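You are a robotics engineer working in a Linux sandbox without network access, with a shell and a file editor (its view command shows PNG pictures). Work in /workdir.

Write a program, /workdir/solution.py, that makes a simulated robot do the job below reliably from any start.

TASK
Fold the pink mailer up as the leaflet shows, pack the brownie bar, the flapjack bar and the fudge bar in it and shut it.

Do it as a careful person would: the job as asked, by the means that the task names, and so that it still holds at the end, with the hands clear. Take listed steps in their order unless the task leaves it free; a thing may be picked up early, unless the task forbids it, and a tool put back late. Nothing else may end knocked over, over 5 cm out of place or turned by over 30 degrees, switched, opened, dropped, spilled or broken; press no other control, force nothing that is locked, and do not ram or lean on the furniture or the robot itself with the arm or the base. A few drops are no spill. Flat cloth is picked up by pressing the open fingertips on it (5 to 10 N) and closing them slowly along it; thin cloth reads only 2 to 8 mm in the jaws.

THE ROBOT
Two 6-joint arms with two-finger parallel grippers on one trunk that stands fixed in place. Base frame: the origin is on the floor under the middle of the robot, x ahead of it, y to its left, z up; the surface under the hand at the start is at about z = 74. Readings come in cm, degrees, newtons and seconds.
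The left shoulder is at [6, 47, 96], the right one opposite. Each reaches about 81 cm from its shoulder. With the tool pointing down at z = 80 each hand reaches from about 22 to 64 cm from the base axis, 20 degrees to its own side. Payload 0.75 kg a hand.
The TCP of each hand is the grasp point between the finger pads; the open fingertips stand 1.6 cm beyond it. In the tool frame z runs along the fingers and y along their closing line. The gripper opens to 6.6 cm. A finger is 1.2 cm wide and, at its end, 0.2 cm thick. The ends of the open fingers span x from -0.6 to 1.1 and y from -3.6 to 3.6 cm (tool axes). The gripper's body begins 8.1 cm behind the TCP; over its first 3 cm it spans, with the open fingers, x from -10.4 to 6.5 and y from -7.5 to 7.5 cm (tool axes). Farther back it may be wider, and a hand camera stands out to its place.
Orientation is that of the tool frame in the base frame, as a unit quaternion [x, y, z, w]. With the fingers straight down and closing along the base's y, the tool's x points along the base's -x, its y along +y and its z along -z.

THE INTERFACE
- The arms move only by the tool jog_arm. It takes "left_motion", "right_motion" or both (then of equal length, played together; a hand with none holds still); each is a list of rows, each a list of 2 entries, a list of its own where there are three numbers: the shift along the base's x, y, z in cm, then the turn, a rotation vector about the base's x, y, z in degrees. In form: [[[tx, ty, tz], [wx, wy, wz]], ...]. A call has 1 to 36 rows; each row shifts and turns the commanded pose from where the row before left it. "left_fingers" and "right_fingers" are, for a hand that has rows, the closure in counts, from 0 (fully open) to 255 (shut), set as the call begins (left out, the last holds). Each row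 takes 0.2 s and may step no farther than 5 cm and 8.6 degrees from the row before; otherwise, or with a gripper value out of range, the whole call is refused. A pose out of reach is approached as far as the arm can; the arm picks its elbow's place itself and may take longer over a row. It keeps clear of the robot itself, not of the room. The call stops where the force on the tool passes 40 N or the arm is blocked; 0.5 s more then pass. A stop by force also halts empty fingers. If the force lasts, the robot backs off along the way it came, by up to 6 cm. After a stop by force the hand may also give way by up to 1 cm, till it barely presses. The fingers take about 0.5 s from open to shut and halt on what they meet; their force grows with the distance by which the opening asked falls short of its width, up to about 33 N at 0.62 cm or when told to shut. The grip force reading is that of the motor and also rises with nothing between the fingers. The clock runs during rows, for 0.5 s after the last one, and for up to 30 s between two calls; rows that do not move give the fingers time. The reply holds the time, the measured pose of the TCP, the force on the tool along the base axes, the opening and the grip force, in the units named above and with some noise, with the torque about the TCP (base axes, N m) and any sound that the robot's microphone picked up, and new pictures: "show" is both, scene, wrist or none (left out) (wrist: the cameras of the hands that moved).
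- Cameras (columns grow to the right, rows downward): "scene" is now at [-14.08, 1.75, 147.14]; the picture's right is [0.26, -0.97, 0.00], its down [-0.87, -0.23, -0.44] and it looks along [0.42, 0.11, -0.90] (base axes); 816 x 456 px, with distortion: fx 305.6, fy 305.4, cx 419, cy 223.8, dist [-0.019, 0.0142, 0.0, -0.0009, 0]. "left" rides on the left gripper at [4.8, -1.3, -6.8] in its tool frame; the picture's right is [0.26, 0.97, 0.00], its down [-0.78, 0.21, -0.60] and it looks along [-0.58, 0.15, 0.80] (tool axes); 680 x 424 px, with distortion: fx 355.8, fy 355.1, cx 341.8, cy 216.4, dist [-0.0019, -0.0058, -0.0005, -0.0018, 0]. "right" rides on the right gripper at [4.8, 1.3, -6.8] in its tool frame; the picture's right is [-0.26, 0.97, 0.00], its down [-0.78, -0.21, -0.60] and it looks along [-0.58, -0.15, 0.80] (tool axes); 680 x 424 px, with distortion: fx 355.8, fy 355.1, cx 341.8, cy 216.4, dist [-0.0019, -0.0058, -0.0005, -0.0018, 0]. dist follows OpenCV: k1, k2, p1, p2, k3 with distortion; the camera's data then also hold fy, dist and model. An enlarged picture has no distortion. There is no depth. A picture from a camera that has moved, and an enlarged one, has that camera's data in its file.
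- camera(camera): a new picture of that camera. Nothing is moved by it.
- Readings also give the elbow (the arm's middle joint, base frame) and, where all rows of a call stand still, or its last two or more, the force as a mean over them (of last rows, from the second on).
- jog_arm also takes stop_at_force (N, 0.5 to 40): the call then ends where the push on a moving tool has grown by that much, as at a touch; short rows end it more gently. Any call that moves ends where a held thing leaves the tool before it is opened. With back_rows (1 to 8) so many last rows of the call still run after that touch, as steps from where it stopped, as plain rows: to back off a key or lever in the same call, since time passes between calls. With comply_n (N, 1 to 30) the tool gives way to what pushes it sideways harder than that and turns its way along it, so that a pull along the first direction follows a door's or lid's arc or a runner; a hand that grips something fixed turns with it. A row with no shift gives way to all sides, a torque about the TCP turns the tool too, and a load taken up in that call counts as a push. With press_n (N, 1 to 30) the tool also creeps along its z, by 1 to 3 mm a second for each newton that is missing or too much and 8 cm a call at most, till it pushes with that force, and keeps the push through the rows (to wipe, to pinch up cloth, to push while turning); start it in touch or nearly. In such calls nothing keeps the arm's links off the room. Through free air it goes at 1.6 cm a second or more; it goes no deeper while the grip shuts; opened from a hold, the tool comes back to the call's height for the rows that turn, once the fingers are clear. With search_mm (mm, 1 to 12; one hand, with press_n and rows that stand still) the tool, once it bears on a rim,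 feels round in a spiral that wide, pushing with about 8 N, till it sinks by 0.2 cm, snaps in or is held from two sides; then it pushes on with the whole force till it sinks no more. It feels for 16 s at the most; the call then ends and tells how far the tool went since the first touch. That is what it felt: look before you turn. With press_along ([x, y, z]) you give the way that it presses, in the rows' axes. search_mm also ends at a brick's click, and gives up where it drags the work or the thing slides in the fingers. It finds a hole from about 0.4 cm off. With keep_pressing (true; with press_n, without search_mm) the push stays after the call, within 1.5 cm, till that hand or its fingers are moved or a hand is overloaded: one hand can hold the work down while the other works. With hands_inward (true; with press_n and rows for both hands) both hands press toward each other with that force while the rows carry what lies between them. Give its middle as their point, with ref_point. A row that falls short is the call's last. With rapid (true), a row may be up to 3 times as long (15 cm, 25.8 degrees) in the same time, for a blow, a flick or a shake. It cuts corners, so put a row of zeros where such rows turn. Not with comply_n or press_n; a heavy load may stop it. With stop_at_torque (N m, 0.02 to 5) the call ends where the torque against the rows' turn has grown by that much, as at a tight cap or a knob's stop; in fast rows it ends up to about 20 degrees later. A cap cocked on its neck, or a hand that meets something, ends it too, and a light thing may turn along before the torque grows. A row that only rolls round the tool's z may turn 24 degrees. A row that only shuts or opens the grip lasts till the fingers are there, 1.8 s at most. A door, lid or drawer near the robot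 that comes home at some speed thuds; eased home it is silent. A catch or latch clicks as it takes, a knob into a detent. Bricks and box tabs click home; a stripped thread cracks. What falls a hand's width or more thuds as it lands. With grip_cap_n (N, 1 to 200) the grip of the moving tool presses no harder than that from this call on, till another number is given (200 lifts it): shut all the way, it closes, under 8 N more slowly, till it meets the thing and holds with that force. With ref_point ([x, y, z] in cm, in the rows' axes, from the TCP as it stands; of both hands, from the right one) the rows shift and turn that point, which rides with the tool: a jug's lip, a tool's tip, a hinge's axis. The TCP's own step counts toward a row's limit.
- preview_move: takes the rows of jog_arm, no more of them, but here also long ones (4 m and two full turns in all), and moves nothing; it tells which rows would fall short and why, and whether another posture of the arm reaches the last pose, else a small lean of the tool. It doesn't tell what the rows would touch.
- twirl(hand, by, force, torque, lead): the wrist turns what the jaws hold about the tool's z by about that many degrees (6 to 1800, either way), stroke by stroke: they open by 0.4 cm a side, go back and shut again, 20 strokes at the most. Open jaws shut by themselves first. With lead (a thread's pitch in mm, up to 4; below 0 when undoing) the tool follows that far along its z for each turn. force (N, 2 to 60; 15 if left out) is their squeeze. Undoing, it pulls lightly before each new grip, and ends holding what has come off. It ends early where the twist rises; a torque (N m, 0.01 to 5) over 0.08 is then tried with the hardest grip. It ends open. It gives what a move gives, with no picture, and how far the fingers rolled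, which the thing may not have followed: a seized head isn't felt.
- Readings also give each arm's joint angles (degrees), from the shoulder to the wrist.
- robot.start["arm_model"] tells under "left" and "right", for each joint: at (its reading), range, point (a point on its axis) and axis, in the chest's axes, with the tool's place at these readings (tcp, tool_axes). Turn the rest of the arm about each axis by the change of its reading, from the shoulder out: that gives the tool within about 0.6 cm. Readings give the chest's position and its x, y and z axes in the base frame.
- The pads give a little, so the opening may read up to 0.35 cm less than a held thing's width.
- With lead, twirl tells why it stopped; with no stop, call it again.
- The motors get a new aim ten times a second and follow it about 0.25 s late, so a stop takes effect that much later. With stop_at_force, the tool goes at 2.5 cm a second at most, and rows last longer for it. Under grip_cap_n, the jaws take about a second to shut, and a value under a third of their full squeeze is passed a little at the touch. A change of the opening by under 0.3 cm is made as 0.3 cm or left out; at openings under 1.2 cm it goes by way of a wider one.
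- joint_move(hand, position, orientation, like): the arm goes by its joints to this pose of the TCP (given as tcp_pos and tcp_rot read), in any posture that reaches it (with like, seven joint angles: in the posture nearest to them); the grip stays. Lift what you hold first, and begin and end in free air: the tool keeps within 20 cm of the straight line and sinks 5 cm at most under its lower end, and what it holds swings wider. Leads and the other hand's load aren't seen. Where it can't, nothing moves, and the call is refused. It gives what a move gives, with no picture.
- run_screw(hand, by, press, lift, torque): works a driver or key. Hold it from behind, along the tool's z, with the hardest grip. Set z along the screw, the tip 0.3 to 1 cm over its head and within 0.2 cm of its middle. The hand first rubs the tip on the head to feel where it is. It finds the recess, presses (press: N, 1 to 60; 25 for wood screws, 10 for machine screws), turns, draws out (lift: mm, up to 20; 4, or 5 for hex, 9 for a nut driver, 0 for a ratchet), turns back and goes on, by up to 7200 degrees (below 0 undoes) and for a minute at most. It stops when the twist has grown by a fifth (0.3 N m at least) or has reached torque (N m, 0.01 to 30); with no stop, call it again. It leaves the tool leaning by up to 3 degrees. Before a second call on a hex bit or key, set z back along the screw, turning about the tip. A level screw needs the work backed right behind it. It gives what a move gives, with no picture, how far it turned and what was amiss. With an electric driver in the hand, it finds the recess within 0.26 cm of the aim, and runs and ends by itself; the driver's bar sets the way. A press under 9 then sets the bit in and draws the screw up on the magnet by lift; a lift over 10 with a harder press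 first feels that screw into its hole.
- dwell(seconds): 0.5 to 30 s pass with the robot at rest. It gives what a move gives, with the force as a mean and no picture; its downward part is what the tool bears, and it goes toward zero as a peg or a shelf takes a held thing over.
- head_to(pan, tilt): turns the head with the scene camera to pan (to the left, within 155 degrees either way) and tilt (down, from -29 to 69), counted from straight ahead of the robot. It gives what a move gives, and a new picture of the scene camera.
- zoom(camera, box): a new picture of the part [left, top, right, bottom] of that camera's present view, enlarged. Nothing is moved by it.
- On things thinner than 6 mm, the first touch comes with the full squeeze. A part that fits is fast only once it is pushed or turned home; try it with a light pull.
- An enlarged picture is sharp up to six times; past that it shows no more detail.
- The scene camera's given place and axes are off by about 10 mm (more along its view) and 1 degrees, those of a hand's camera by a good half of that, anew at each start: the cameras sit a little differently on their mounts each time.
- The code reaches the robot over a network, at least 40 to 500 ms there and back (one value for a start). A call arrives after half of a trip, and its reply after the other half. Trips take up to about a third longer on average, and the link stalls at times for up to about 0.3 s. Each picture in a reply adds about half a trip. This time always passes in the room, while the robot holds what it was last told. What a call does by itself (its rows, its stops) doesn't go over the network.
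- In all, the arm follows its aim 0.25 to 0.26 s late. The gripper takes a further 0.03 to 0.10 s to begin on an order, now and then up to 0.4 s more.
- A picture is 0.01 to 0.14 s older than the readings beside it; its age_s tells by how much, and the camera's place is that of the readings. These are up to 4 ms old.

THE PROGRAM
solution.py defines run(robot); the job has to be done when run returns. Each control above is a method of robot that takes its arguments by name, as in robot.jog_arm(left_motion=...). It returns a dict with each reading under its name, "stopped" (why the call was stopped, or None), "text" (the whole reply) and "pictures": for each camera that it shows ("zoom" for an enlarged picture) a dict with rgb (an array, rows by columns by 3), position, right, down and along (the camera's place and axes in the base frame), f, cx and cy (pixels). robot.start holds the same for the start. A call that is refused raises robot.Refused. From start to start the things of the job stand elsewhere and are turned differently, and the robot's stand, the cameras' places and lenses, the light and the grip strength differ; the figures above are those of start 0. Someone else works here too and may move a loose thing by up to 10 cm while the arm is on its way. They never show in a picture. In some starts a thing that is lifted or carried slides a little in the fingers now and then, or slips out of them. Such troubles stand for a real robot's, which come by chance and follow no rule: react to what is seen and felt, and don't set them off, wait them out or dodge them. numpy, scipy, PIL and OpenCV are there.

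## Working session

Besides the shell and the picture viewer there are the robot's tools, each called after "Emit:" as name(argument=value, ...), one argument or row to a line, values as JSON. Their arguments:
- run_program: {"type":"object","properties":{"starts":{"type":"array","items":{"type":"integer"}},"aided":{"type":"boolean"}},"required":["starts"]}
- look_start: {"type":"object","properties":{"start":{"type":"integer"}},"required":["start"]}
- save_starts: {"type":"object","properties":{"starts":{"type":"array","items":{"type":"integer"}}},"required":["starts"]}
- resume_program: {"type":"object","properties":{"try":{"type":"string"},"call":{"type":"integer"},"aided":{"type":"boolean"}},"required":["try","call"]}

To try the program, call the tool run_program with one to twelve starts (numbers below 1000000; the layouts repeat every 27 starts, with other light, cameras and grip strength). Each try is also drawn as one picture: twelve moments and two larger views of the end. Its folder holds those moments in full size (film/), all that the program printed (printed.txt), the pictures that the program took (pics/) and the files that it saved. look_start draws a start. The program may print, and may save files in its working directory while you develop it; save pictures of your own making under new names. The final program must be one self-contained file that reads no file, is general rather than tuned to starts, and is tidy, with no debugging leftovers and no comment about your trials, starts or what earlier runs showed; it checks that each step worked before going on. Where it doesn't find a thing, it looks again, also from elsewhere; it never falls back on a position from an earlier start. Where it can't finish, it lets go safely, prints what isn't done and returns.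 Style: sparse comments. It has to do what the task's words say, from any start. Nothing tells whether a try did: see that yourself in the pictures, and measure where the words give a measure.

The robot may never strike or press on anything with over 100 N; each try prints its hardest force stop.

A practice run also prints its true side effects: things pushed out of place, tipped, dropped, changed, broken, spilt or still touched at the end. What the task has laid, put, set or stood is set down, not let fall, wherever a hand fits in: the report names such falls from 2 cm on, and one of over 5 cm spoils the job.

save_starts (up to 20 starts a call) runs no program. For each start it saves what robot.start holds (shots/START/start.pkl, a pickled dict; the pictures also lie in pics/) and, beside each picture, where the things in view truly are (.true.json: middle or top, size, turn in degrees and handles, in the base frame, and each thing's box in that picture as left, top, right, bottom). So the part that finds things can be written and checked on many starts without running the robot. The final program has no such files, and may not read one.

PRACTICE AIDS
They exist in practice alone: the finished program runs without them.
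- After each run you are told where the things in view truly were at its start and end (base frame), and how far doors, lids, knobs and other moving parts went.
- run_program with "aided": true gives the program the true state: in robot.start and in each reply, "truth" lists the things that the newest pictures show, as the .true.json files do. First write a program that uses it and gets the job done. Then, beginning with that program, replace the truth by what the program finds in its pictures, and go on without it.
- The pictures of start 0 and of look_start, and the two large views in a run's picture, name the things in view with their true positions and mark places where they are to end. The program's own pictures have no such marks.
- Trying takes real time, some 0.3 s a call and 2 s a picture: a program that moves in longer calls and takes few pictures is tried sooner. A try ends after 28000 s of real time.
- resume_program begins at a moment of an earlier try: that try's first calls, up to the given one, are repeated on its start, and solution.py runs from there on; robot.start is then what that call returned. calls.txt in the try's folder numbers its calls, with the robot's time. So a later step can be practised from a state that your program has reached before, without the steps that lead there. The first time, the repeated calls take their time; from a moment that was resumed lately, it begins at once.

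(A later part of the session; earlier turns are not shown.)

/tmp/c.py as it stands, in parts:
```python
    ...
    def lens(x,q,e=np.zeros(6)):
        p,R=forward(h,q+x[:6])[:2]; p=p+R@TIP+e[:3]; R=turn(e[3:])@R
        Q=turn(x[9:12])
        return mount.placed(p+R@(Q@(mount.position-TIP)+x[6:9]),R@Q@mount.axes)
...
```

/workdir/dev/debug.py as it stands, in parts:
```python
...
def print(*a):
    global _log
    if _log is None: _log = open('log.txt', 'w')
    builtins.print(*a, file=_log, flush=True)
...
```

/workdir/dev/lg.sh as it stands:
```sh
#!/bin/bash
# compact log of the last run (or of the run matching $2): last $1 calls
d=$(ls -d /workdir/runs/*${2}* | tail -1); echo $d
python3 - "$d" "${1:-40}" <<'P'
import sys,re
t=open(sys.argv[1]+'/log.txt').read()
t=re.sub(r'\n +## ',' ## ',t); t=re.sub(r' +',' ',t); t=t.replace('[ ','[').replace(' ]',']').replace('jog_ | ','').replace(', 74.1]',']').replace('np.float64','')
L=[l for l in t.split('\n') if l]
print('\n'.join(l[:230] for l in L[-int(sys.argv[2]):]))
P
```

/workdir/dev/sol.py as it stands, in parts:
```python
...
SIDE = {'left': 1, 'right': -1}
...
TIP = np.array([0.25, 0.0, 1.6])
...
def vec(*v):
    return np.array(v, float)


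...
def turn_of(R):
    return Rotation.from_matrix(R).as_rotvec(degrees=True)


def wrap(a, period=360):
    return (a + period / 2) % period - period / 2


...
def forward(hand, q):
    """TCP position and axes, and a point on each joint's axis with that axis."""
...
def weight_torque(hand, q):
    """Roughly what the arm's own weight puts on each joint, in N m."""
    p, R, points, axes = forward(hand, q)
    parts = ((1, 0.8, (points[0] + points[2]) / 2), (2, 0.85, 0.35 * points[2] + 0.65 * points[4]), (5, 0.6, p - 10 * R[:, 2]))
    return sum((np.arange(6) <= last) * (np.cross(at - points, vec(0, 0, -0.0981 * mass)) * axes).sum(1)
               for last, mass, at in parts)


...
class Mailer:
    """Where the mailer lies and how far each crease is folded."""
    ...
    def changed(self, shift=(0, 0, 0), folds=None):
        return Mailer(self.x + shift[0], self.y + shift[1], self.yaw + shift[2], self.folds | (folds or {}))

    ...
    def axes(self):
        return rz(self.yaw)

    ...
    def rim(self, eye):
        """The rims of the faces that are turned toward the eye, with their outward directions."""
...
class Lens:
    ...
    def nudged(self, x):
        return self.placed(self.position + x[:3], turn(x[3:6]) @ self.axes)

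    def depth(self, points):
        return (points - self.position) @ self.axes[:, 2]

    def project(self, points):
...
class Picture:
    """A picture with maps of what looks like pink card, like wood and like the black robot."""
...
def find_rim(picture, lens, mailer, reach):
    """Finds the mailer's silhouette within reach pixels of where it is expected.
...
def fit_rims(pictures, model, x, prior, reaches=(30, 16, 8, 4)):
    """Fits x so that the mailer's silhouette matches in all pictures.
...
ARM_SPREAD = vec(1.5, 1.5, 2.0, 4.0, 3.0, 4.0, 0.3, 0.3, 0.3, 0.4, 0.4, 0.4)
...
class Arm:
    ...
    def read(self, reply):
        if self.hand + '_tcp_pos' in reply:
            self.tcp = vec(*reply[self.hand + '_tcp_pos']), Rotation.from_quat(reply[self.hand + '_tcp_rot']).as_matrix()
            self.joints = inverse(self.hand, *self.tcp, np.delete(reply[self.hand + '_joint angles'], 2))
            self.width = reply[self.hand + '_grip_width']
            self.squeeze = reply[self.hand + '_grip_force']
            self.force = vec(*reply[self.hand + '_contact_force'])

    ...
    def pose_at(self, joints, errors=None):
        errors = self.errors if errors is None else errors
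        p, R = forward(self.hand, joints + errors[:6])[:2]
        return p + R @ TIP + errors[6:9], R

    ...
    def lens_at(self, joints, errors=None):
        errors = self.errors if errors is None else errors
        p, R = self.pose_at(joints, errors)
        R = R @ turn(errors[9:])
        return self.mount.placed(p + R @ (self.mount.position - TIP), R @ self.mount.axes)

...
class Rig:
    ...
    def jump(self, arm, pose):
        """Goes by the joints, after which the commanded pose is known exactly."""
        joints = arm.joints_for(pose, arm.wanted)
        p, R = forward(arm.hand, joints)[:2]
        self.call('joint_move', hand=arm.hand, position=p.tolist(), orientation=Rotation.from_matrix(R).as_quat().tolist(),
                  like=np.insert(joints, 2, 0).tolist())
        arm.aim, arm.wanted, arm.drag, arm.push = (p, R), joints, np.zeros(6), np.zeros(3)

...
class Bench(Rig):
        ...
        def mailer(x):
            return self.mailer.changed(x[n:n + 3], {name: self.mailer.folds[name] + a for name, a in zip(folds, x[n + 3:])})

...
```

Emit:
resume_program(
  try="026_start26",
  call=8,
)

```text
start 26: the program ran to its end; ended at 343 s after 174 calls; force stops 0; side effects: none; picture: runs/032_start26/film.png
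truly, at the start (base frame, cm): pink mailer middle [31.5, -3.0, 74.1], turned -87.0 degrees; brownie bar middle [32.6, 32.6, 74.9], turned 144.0 degrees; pink mailer inside top [31.9, -2.9, 74.2], turned -87.0 degrees; flapjack bar middle [30.5, -34.2, 74.8], turned 31.0 degrees; fudge bar middle [51.3, -31.8, 74.8], turned 109.0 degrees; pink mailer left outer wall middle [30.9, 9.8, 74.1], turned to 0.0 degrees (shut 90.0, open 0.0); pink mailer left back ear middle [40.1, 9.5, 74.1], turned to 0.0 degrees (shut 90.0, open 0.0); pink mailer left wall top middle [30.7, 13.2, 74.1], turned to 0.0 degrees (shut 90.0, open 0.0); pink mailer left inner wall middle [30.6, 16.6, 74.1], turned to 0.0 degrees (shut 90.0, open 0.0); pink mailer back wall middle [40.8, -2.5, 74.1], turned to -0.0 degrees (shut 90.0, open 0.0); pink mailer left front ear middle [21.8, 8.6, 74.1], turned to -0.0 degrees (shut 90.0, open 0.0); pink mailer left lid wing middle [49.6, 9.1, 74.1], turned to 0.0 degrees (shut 90.0, open 0.0); pink mailer right inner wall middle [32.5, -22.6, 74.1], turned to 0.0 degrees (shut 90.0, open 0.0); pink mailer right wall top middle [32.3, -19.2, 74.1], turned to 0.0 degrees (shut 90.0, open 0.0); pink mailer front wall middle [22.3, -3.4, 74.1], turned to 0.0 degrees (shut 90.0, open 0.0); pink mailer right outer wall middle [32.2, -15.7, 74.1], turned to 0.0 degrees (shut 90.0, open 0.0)
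truly, at the end (base frame, cm): pink mailer middle [31.5, -3.0, 74.1], turned -87.0 degrees; brownie bar middle [32.6, 32.6, 74.9], turned 144.0 degrees; pink mailer inside top [31.9, -2.9, 74.2], turned -87.0 degrees; flapjack bar middle [30.5, -34.2, 74.8], turned 31.0 degrees; fudge bar middle [51.3, -31.8, 74.8], turned 109.0 degrees; pink mailer right outer wall middle [32.2, -15.7, 74.1], turned to 0.0 degrees (shut 90.0, open 0.0); pink mailer right wall top middle [32.3, -19.2, 74.1], turned to 0.0 degrees (shut 90.0, open 0.0); pink mailer right back ear middle [41.3, -14.6, 74.1], turned to 0.0 degrees (shut 90.0, open 0.0); pink mailer right inner wall middle [32.5, -22.6, 74.1], turned to 0.0 degrees (shut 90.0, open 0.0); pink mailer right front ear middle [23.0, -15.5, 74.1], turned to -0.0 degrees (shut 90.0, open 0.0); pink mailer back wall middle [40.8, -2.5, 74.1], turned to -0.0 degrees (shut 90.0, open 0.0); pink mailer front wall middle [22.3, -3.4, 74.1], turned to 0.0 degrees (shut 90.0, open 0.0); pink mailer right lid wing middle [50.7, -13.2, 74.1], turned to 0.0 degrees (shut 90.0, open 0.0); pink mailer lid middle [50.0, -2.1, 74.1], turned to -0.0 degrees (shut 90.0, open 0.0); pink mailer left outer wall middle [30.9, 9.8, 74.1], turned to 0.0 degrees (shut 90.0, open 0.0); pink mailer left back ear middle [40.1, 9.5, 74.1], turned to 0.0 degrees (shut 90.0, open 0.0)
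truly, parts that move: pink mailer left outer wall turns from 90 (shut) to 0 (open) degrees: 0 at the start, 0 to 0 on the way, 0 at the end; pink mailer left back ear turns from 90 (shut) to 0 (open) degrees: 0 at the start, 0 to 0 on the way, 0 at the end; pink mailer left wall top turns from 90 (shut) to 0 (open) degrees: 0 at the start, 0 to 0 on the way, 0 at the end; pink mailer left inner wall turns from 90 (shut) to 0 (open) degrees: 0 at the start, 0 to 0 on the way, 0 at the end; pink mailer back wall turns from 90 (shut) to 0 (open) degrees: -0 at the start, -0 to -0 on the way, -0 at the end; pink mailer left front ear turns from 90 (shut) to 0 (open) degrees: -0 at the start, -0 to -0 on the way, -0 at the end; pink mailer left lid wing turns from 90 (shut) to 0 (open) degrees: 0 at the start, 0 to 0 on the way, 0 at the end; pink mailer right inner wall turns from 90 (shut) to 0 (open) degrees: 0 at the start, 0 to 0 on the way, 0 at the end
```

```bash
cd /workdir; dev/lg.sh 12; ls -la runs/032*/cal.pkl
```

```text
/workdir/runs/032_start26
-rw-r--r-- 1 agent agent 48473240 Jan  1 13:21 runs/032_start26/cal.pklTraceback (most recent call last):
  File "<stdin>", line 2, in <module>
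FileNotFoundError: [Errno 2] No such file or directory: '/workdir/runs/032_start26/log.txt'
```

```bash
cd /workdir
cat > /tmp/t.py <<'E'
import pickle,sys,types
from sol import *
import sol
np.set_printoptions(precision=2,suppress=True,linewidth=200)
sys.modules['sol_dbg']=sol
g,_=pickle.load(open('/workdir/runs/026_start26/ck_a.pkl','rb'))
data=pickle.load(open('/workdir/runs/032_start26/cal.pkl','rb'))
out=[]
for hand,q,drag,pic in data:
    arm=g.arms[hand]; P=Picture(pic); lens=arm.lens_at(q)
    x,c=fit_rims([P],lambda x:[(lens.nudged(x),g.mailer)],np.zeros(6),lambda x:x/vec(1,1,1,3,3,3),(40,24,12,6,3))
    L=lens.nudged(x); R=L.axes@arm.mount.axes.T; tip=L.position-R@(arm.mount.position-TIP)
    p0,R0=arm.pose_at(q)
    idx,px,n=find_rim(P,L,g.mailer,3)
    out.append((hand,q,drag,tip,R,c[0],idx,px,n))
    print(hand[0],q.round(0),c,tip-p0,turn_of(R@R0.T).round(1))
pickle.dump(out,open('/tmp/obs.pkl','wb'))
E
dev/py /tmp/t.py
```

```text
l [ 66.  23. 104. -36.  37. 116.] [90] [-0.23 -0.06 -0.03] [ 0.1 -0.4  0.1]
l [ 36.  49.  55.   6.  90. -53.] [38] [-0.33  0.06  0.06] [ 0.1 -0.3  0.3]
l [ 45.  53.  46.   7.  88. 126.] [41] [-0.48  0.03 -0.09] [ 0.4 -0.9 -0.3]
l [ 39.  45.  62.  26.  64. -32.] [74] [-0.38  0.16 -0.03] [ 0.3 -0.1  0. ]
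l [53. 31. 87. 29. 72. -7.] [44] [-0.01  0.14 -0.13] [-0.   0.2  0.1]
l [ 36.  53.  46.  31.  86. -11.] [96] [-0.36  0.08  0.08] [ 0.5 -0.   0.2]
l [ 46.  26. 100.  33.  39. -68.] [71] [-0.27  0.02 -0.03] [0.3 0.2 0.2]
l [ 47.  12. 118.  37.  50.  53.] [56] [ 0.04  0.03 -0.07] [-0.4 -0.2 -0. ]
l [22. 35. 92. 59. 68. 63.] [47] [-0.38  0.24  0.13] [-1.1 -1.2  0.4]
l [ 40.  27. 104.  64.  53.  11.] [55] [-0.17  0.16 -0.33] [-0.2 -0.5  0.1]
l [ 29.  18. 125.  69.  47.   5.] [65] [-0.02 -0.11 -0.06] [ 0.1 -0.4  0.3]
l [ 45.  13. 124.  70.  23.   2.] [97] [-0.04 -0.02 -0.04] [ 0.3 -0.2  0. ]
l [ 27.  20. 133.  89.  50.  -5.] [72] [-0.07 -0.06  0.21] [ 0.5 -0.1  0.3]
l [ 39.  17. 132. 112.  30.   4.] [47] [-0.12 -0.15 -0.13] [ 0.6 -0.9  0.2]
l [  35.   47.   64. -140.  -78.  -53.] [31] [-0.42 -0.14  0.1 ] [ 0.6 -1.4 -0.1]
l [  42.    5.  130. -138.  -43.  134.] [147] [ 0.13 -0.06  0.1 ] [ 0.1  0.3 -0. ]
l [  27.   48.   64. -130.  -77. -118.] [36] [-0.28 -0.33  0.14] [ 1.7 -0.6  0.8]
l [  37.   23.  111. -122.  -51.  -79.] [17] [ 0.1  -0.06 -0.11] [0.9 0.3 0.4]
l [  46.   25.  110. -119.  -40. -148.] [27] [-0.08  0.05 -0.13] [ 0.1 -0.6 -0. ]
l [  31.   25.  107. -118.  -57.  152.] [108] [-0.11 -0.04  0.05] [ 0.2 -0.2  0.1]
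l [  17.   45.   81. -117.  -78.  -75.] [59] [-0.22  0.12  0.32] [ 0.1 -1.2  0.7]
l [  19.   33.  104. -110.  -69. -154.] [55] [-0.22  0.1   0.  ] [-0.5 -0.8  0.7]
l [  17.   31.  108. -109.  -63.  122.] [136] [-0.12  0.07  0.24] [0.4 0.  0.2]
l [  37.   11.  130. -104.  -37. -123.] [32] [-0.18 -0.28 -0.14] [ 1.2 -1.6  0.5]
l [  25.   33.  110.  -98.  -60. -109.] [25] [-0.16  0.01  0.04] [ 0.1 -1.   0.4]
l [  19.   23.  125.  -96.  -62. -145.] [27] [-0.04 -0.    0.12] [ 0.  -0.7  0.4]
l [  22.   23.  127.  -94.  -59. -112.] [24] [ 0.33 -0.01  0.11] [0.3 0.2 0.1]
l [  37.   32.  108.  -43.  -28. -134.] [108] [-0.06 -0.06  0.21] [ 0.9 -0.1  0. ]
r [ 54.  28.  94. -31.  53. -38.] [82] [-0.18 -0.16  0.14] [-0.4 -0.3 -0.3]
r [ 53.  11. 120. -19.  46.  51.] [73] [-0.15 -0.01  0.22] [ 0.2  0.2 -0.2]
r [ 50.  39.  73.  -4.  75. -48.] [51] [-0.24 -0.03  0.39] [-1.2  0.  -0.4]
r [ 44.  26.  94.  -1.  60. -17.] [82] [-0.19 -0.15  0.04] [-0.3 -0.1 -0.1]
r [ 45.  26.  97.   5.  58. -65.] [67] [-0.06 -0.18 -0.01] [-0.1  0.1  0.1]
r [ 50.  11. 125.  12.  27.   3.] [98] [-0.13 -0.02  0.12] [-0.   0.3  0. ]
r [ 32.  36.  79.  22.  63. -88.] [46] [-0.17 -0.26  0.07] [-0.5 -0.1 -0.2]
r [ 30.  35.  83.  26.  60. -94.] [54] [-0.14 -0.25  0.18] [-0.7  0.2 -0.2]
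r [26. 30. 93. 39. 58. 71.] [51] [-0.27 -0.34  0.21] [ 1.2 -0.7 -0.2]
r [ 18.  42.  76.  42.  72. -27.] [83] [-0.27 -0.34  0.26] [-0.5  0.1  0. ]
r [ 26.  20. 111.  51.  37.  11.] [75] [-0.17 -0.06  0.1 ] [ 0.  -0.2 -0.1]
r [ 28.  12. 133.  58.  42. -26.] [95] [ 0.03  0.03 -0.02] [ 0.2  0.1 -0. ]
r [ 10.  30. 115.  72.  58. -43.] [106] [-0.18 -0.14  0.17] [-0.1 -0.   0.1]
r [ 18.  20. 134. 102.  48.  20.] [54] [-0.05 -0.1   0.11] [ 0.6 -0.2  0. ]
r [  28.   42.   79. -136.  -76. -152.] [53] [-0.16 -0.12 -0.05] [ 0.  -0.8 -0.4]
r [  25.   35.   86. -134.  -60.  -65.] [60] [-0.05 -0.11  0.26] [ 0.2 -1.1 -0.2]
r [  27.   29.   97. -133.  -63.  137.] [84] [-0.11 -0.13  0.11] [-0.4 -0.5 -0.2]
r [  15.   27.  108. -129.  -67.  139.] [106] [-0.02 -0.19  0.1 ] [-0.2 -0.2 -0.1]
r [  23.   37.   98. -120.  -70. -117.] [18] [ 0.01 -0.12  0.02] [ 0.1 -0.2 -0.3]
r [  37.   16.  127. -118.  -47. -123.] [25] [0.37 0.08 0.02] [-0.3  0.5 -0.3]
r [  28.   34.  102. -108.  -61. -105.] [24] [-0.1  -0.15  0.09] [ 0.3 -0.9 -0.1]
r [ 16.  24. 124. -99. -53. 127.] [108] [-0.01 -0.13  0.11] [-0.3 -0.2 -0. ]
r [  13.   26.  117.  -97.  -57. -142.] [60] [-0.02 -0.24 -0.04] [ 0.7 -0.5 -0.9]
r [  32.   26.  118.  -85.  -41. -124.] [18] [ 0.15 -0.02  0.05] [-0.3  0.  -0.4]
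r [ 44.  14. 135. -53. -29. 132.] [96] [-0.01  0.04  0.12] [-0.1 -0.3 -0.3]
r [ 32.  27. 123. -55. -40. 149.] [72] [-0.06 -0.01  0.11] [-0.2 -0.6 -0.4]
r [ 46.  21. 140. -22. -46. 158.] [46] [-0.02  0.06 -0.03] [-0.2 -0.6 -0.2]
r [ 51.  15. 140.   3. -33. 130.] [53] [-0.01  0.1  -0.01] [-0.1 -0.4 -0.3]
```

```bash
cd /workdir; cat > /tmp/t.py <<'E'
import pickle,sys
from sol import *
import sol
np.set_printoptions(precision=2,suppress=True,linewidth=200)
sys.modules['sol_dbg']=sol
g,_=pickle.load(open('/workdir/runs/026_start26/ck_a.pkl','rb'))
obs=pickle.load(open('/tmp/obs.pkl','rb'))
def model(name,x,hand,q,drag):
    e=x[:12].copy(); tq=weight_torque(hand,q)
    if 'flex' in name: e[:6]+=x[12:18]*tq
    if 'back' in name: e[:6]+=x[18:24]*np.tanh(tq/vec(1,1,1,.1,.1,.1))
    if 'drag' in name: e[:6]+=x[24:30]*drag
    return e
for name,free in (('base',1),('base',0),('flex',0),('back',0),('drag',0),('flex back drag',0)):
    def res(X,detail=False):
        m=Mailer(31.5,-3,g.mailer.yaw).changed(X[60:]); r=[]
        for hand,q,drag,tip,R,c,idx,px,n in obs:
            k=hand=='right'; lens=g.arms[hand].lens_at(q,model(name,X[30*k:30*k+30],hand,q,drag))
            r.append(((lens.project(m.rim(lens.position)[0][idx])-px)*n).sum(1)*(lens.depth(m.rim(lens.position)[0][idx])/356).clip(0,.06))
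        if detail: return r
        sp=np.r_[ARM_SPREAD,[.5]*6,[.5]*6,[.3]*6]
        return np.r_[np.concatenate(r)/0.15,X/np.r_[sp,sp,2 if free else .03,2 if free else .03,2]]
    X=np.zeros(63); X[:12]=g.arms['left'].errors; X[30:42]=g.arms['right'].errors
    X=least_squares(res,X,max_nfev=6,loss='soft_l1').x
    r=res(X,True); print(name,free,'rms cm %.3f'%np.sqrt(np.mean(np.concatenate(r)**2)),'worst views',np.sort([np.sqrt(np.mean(v**2)) for v in r])[-4:],X[60:])
    for k in (0,1): print('   ',X[30*k:30*k+12],X[30*k+12:30*k+30][np.abs(X[30*k+12:30*k+30])>1e-6])
E
time dev/py /tmp/t.py
```

```text
base 1 rms cm 0.084 worst views [0.13 0.13 0.14 0.14] [-0.41  0.07  0.12]
    [ 1.72 -0.09  0.18 -5.49  2.05 -3.1   0.23 -0.58 -0.39  0.12 -0.01  0.05] []
    [-0.13 -0.7   0.56 -0.98  2.86 -1.51  0.19  0.5  -0.37 -0.33  0.36 -0.06] []
base 0 rms cm 0.084 worst views [0.13 0.13 0.14 0.14] [-0.37  0.03  0.12]
    [ 1.72 -0.09  0.17 -5.49  2.05 -3.1   0.27 -0.61 -0.4   0.12 -0.01  0.05] []
    [-0.15 -0.7   0.57 -0.99  2.86 -1.52  0.22  0.48 -0.37 -0.33  0.36 -0.06] []
flex 0 rms cm 0.156 worst views [0.29 0.31 0.31 0.34] [-0.33  0.07  0.01]
    [ 1.75 -0.47  0.35 -5.55  1.98 -3.06  0.13 -0.52 -0.57  0.11 -0.    0.02] [ 0.04 -0.11  0.    0.02]
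    [-0.13 -0.75  0.91 -0.73  2.59 -1.48  0.24  0.45 -0.37 -0.11  0.06 -0.01] [ 0.05 -0.09  0.    0.01]
back 0 rms cm 0.086 worst views [0.13 0.14 0.14 0.14] [-0.37  0.04  0.09]
    [ 1.71 -0.23  0.23 -5.53  2.04 -3.09  0.23 -0.61 -0.32  0.11  0.04  0.05] [ 0.23 -0.12 -0.02  0.05]
    [-0.19 -0.66  0.69 -0.92  2.88 -1.52  0.25  0.49 -0.33 -0.33  0.32 -0.06] [ 0.09 -0.22  0.01 -0.17]
drag 0 rms cm 0.086 worst views [0.13 0.14 0.14 0.15] [-0.4   0.03  0.09]
    [ 1.7  -0.24  0.21 -5.51  2.04 -3.08  0.24 -0.62 -0.39  0.1  -0.04  0.04] [ 0.22 -0.1   0.04 -0.07  0.08]
    [-0.19 -0.7   0.63 -0.94  2.83 -1.53  0.26  0.53 -0.27 -0.38  0.39 -0.07] [ 0.05  0.02 -0.01  0.03  0.03]
flex back drag 0 rms cm 0.163 worst views [0.32 0.32 0.32 0.36] [-0.32  0.06  0.01]
    [ 1.75 -0.46  0.36 -5.55  1.98 -3.06  0.12 -0.52 -0.57  0.11 -0.    0.02] [ 0.05 -0.09  0.    0.02 -0.   -0.05  0.01  0.07 -0.   -0.05  0.01  0.04 -0.  ]
    [-0.12 -0.75  0.91 -0.72  2.59 -1.48  0.23  0.45 -0.37 -0.11  0.06 -0.01] [ 0.06 -0.07  0.    0.01 -0.   -0.05  0.01  0.05 -0.   -0.04 -0.01  0.04  0.01]
real	1m7.083s
user	1m8.949s
sys	0m0.076s
```

```bash
cd /workdir; python3 - <<'E'
s=open('/tmp/t.py').read()
s=s.replace("(('base',1),('base',0),('flex',0),('back',0),('drag',0),('flex back drag',0))","(('base',1),('flex',1),('flex back drag',1))")
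s=s.replace("X=least_squares(res,X,max_nfev=6,loss='soft_l1').x","""X0=X.copy()
    for it in range(4):
        r0=res(X); J=np.array([(res(X+1e-4*e)-r0)/1e-4 for e in np.eye(63)]).T; w=1/np.sqrt(1+r0**2); w[-63:]=1
        X=X-np.linalg.lstsq(J*w[:,None],r0*w,rcond=None)[0]""")
s=s.replace("m.rim(lens.position)[0][idx])-px)*n).sum(1)*(lens.depth(m.rim(lens.position)[0][idx])/356)","(PP:=m.rim(lens.position)[0][idx]))-px)*n).sum(1)*(lens.depth(PP)/356)")
open('/tmp/t.py','w').write(s)
E
time dev/py /tmp/t.py
```

```text
base 1 rms cm 0.072 worst views [0.11 0.12 0.13 0.13] [-0.53  0.16  0.19]
    [ 1.61  0.39 -0.15 -5.51  2.01 -3.08 -0.03 -0.5  -0.12  0.09  0.    0.07] []
    [-0.11 -0.2   0.25 -0.85  2.76 -1.37  0.04  0.5  -0.11 -0.18  0.32 -0.22] []
flex 1 rms cm 0.066 worst views [0.11 0.11 0.12 0.12] [-0.59  0.15  0.14]
    [ 1.74  0.   -0.55 -5.69  1.98 -2.88 -0.04 -0.53 -0.36  0.09 -0.04  0.03] [-0.01  0.25 -0.2   0.47]
    [-0.1  -0.58  0.37 -0.83  2.76 -1.32  0.05  0.52 -0.24 -0.15  0.3  -0.21] [0.02 0.04 0.11 0.04]
flex back drag 1 rms cm 0.065 worst views [0.11 0.11 0.12 0.13] [-0.58  0.15  0.11]
    [ 1.72  0.16 -0.08 -5.73  1.98 -2.78 -0.04 -0.55 -0.27  0.12 -0.04  0.03] [-0.03  0.29 -0.5   0.3   0.02 -0.58  0.04  0.03  0.01 -0.02 -0.02  0.06  0.19]
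    [-0.13 -0.57  0.92 -0.84  2.76 -1.33  0.05  0.55 -0.26 -0.15  0.31 -0.2 ] [ 0.02  0.08  0.05  0.09 -0.07 -0.59  0.05  0.01 -0.02  0.01  0.03  0.01 -0.03]
real	0m23.208s
user	0m24.643s
sys	0m0.036s
```

```bash
cd /workdir; cat > /tmp/t.py <<'E'
import pickle,sys
from sol import *
np.set_printoptions(precision=3,suppress=True,linewidth=200)
f=open('/workdir/runs/032_start26/rec.pkl','rb'); D=[]
while True:
    try: D.append(pickle.load(f))
    except EOFError: break
print(len(D))
def regs(h,q):
    p,R,points,axes=forward(h,q); G=vec(0,0,-0.0981)
    t=lambda at,last:(np.arange(6)<=last)*(np.cross(at-points,G)*axes).sum(1)
    return np.c_[t((points[0]+points[2])/2,1),t(points[4],2),t(p-10*R[:,2],5),(np.cross(R[:,0],G)*axes).sum(1),(np.cross(R[:,1],G)*axes).sum(1),(np.cross(R[:,2],G)*axes).sum(1)]
for h in SIDE:
  d=[r for r in D if r[0]==h]
  miss=np.array([wrap(r[1]-r[2]) for r in d]); drag=np.array([r[3] for r in d]); Rg=np.array([regs(h,r[1]) for r in d]); W=np.array([weight_torque(h,r[1]) for r in d])
  for j in range(6):
    ok=np.abs(drag[:,j])>=1
    A0=np.c_[np.ones(len(d)),W[:,j],-drag[:,j]][ok]; A1=np.c_[A0,Rg[ok][:,j,3]]; y=miss[ok,j]
    s=''
    for A in (A0,A1,np.c_[A1,Rg[ok][:,j,[0,1,5]]]):
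        c=np.linalg.lstsq(A,y,rcond=1e-6)[0]; s+=f' | {c} rms {np.std(y-A@c):.3f}'
    print(h[0],j,ok.sum(),s)
E
dev/py /tmp/t.py
```

```text
114
l 0 0  | [0. 0. 0.] rms nan | [0. 0. 0. 0.] rms nan | [0. 0. 0. 0. 0. 0. 0.] rms nan
l 1 53  | [0.123 0.142 0.654] rms 0.429 | [0.159 0.138 0.654 0.899] rms 0.425 | [ 0.71   0.139  0.718  0.229  0.88  -0.32  -0.12 ] rms 0.413
l 2 52  | [-0.269  0.349  0.597] rms 0.668 | [-0.274  0.352  0.596  0.121] rms 0.668 | [ 0.036 -0.493  0.613  0.39   0.     0.879 -0.252] rms 0.659
l 3 46  | [0.123 0.864 0.195] rms 0.278 | [0.134 0.862 0.195 0.411] rms 0.278 | [0.134 0.838 0.195 0.411 0.    0.    0.14 ] rms 0.278
l 4 51  | [-0.071  1.031  0.241] rms 0.369 | [-0.083  1.115  0.243 -0.618] rms 0.368 | [-0.083  1.085  0.243 -0.618  0.     0.     0.181] rms 0.368
l 5 51  | [-0.126  0.     0.325] rms 0.383 | [-0.136 -0.     0.327 -0.721] rms 0.382 | [-0.136 -0.     0.327 -0.721  0.     0.    -0.   ] rms 0.382
r 0 0  | [0. 0. 0.] rms nan | [0. 0. 0. 0.] rms nan | [0. 0. 0. 0. 0. 0. 0.] rms nan
r 1 53  | [0.134 0.148 0.687] rms 0.243 | [ 0.117  0.148  0.687 -0.526] rms 0.242 | [ 0.334  0.027  0.712 -0.607  0.413  0.036 -0.099] rms 0.240
r 2 51  | [0.552 0.008 0.517] rms 0.397 | [ 0.554  0.007  0.518 -0.068] rms 0.397 | [ 0.039  0.883  0.478 -0.835  0.    -0.84   0.309] rms 0.384
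r 3 51  | [-0.011  0.563  0.323] rms 0.936 | [-0.005  0.689  0.322 -1.577] rms 0.934 | [-0.005  0.67   0.322 -1.577  0.     0.     0.112] rms 0.934
r 4 44  | [-0.032  0.319  0.211] rms 0.353 | [ 0.053 -0.111  0.193  2.719] rms 0.337 | [ 0.053 -0.108  0.193  2.719  0.     0.    -0.018] rms 0.337
r 5 51  | [0.052 0.    0.476] rms 0.939 | [ 0.101 -0.     0.473  2.267] rms 0.934 | [ 0.101 -0.     0.473  2.267  0.     0.     0.   ] rms 0.934
numpy/_core/_methods.py:222: RuntimeWarning: Degrees of freedom <= 0 for slice
  ret = _var(a, axis=axis, dtype=dtype, out=out, ddof=ddof,
numpy/_core/_methods.py:180: RuntimeWarning: invalid value encountered in divide
  arrmean = um.true_divide(arrmean, div, out=arrmean,
numpy/_core/_methods.py:214: RuntimeWarning: invalid value encountered in scalar divide
  ret = ret.dtype.type(ret / rcount)
```

```bash
cd /workdir; ls dev; wc -l dev/*.py
```

```text
build.sh
clear.py
debug.py
kin.py
lg.sh
lib0.py
p1_geom.py
p2_vision.py
p3_motion.py
p4_survey.py
p5_fold.py
py
sheet.py
sol.py
   79 dev/clear.py
   67 dev/debug.py
   23 dev/kin.py
   67 dev/lib0.py
  215 dev/p1_geom.py
  175 dev/p2_vision.py
  168 dev/p3_motion.py
   59 dev/p4_survey.py
   92 dev/p5_fold.py
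   15 dev/sheet.py
  709 dev/sol.py
 1669 total
```

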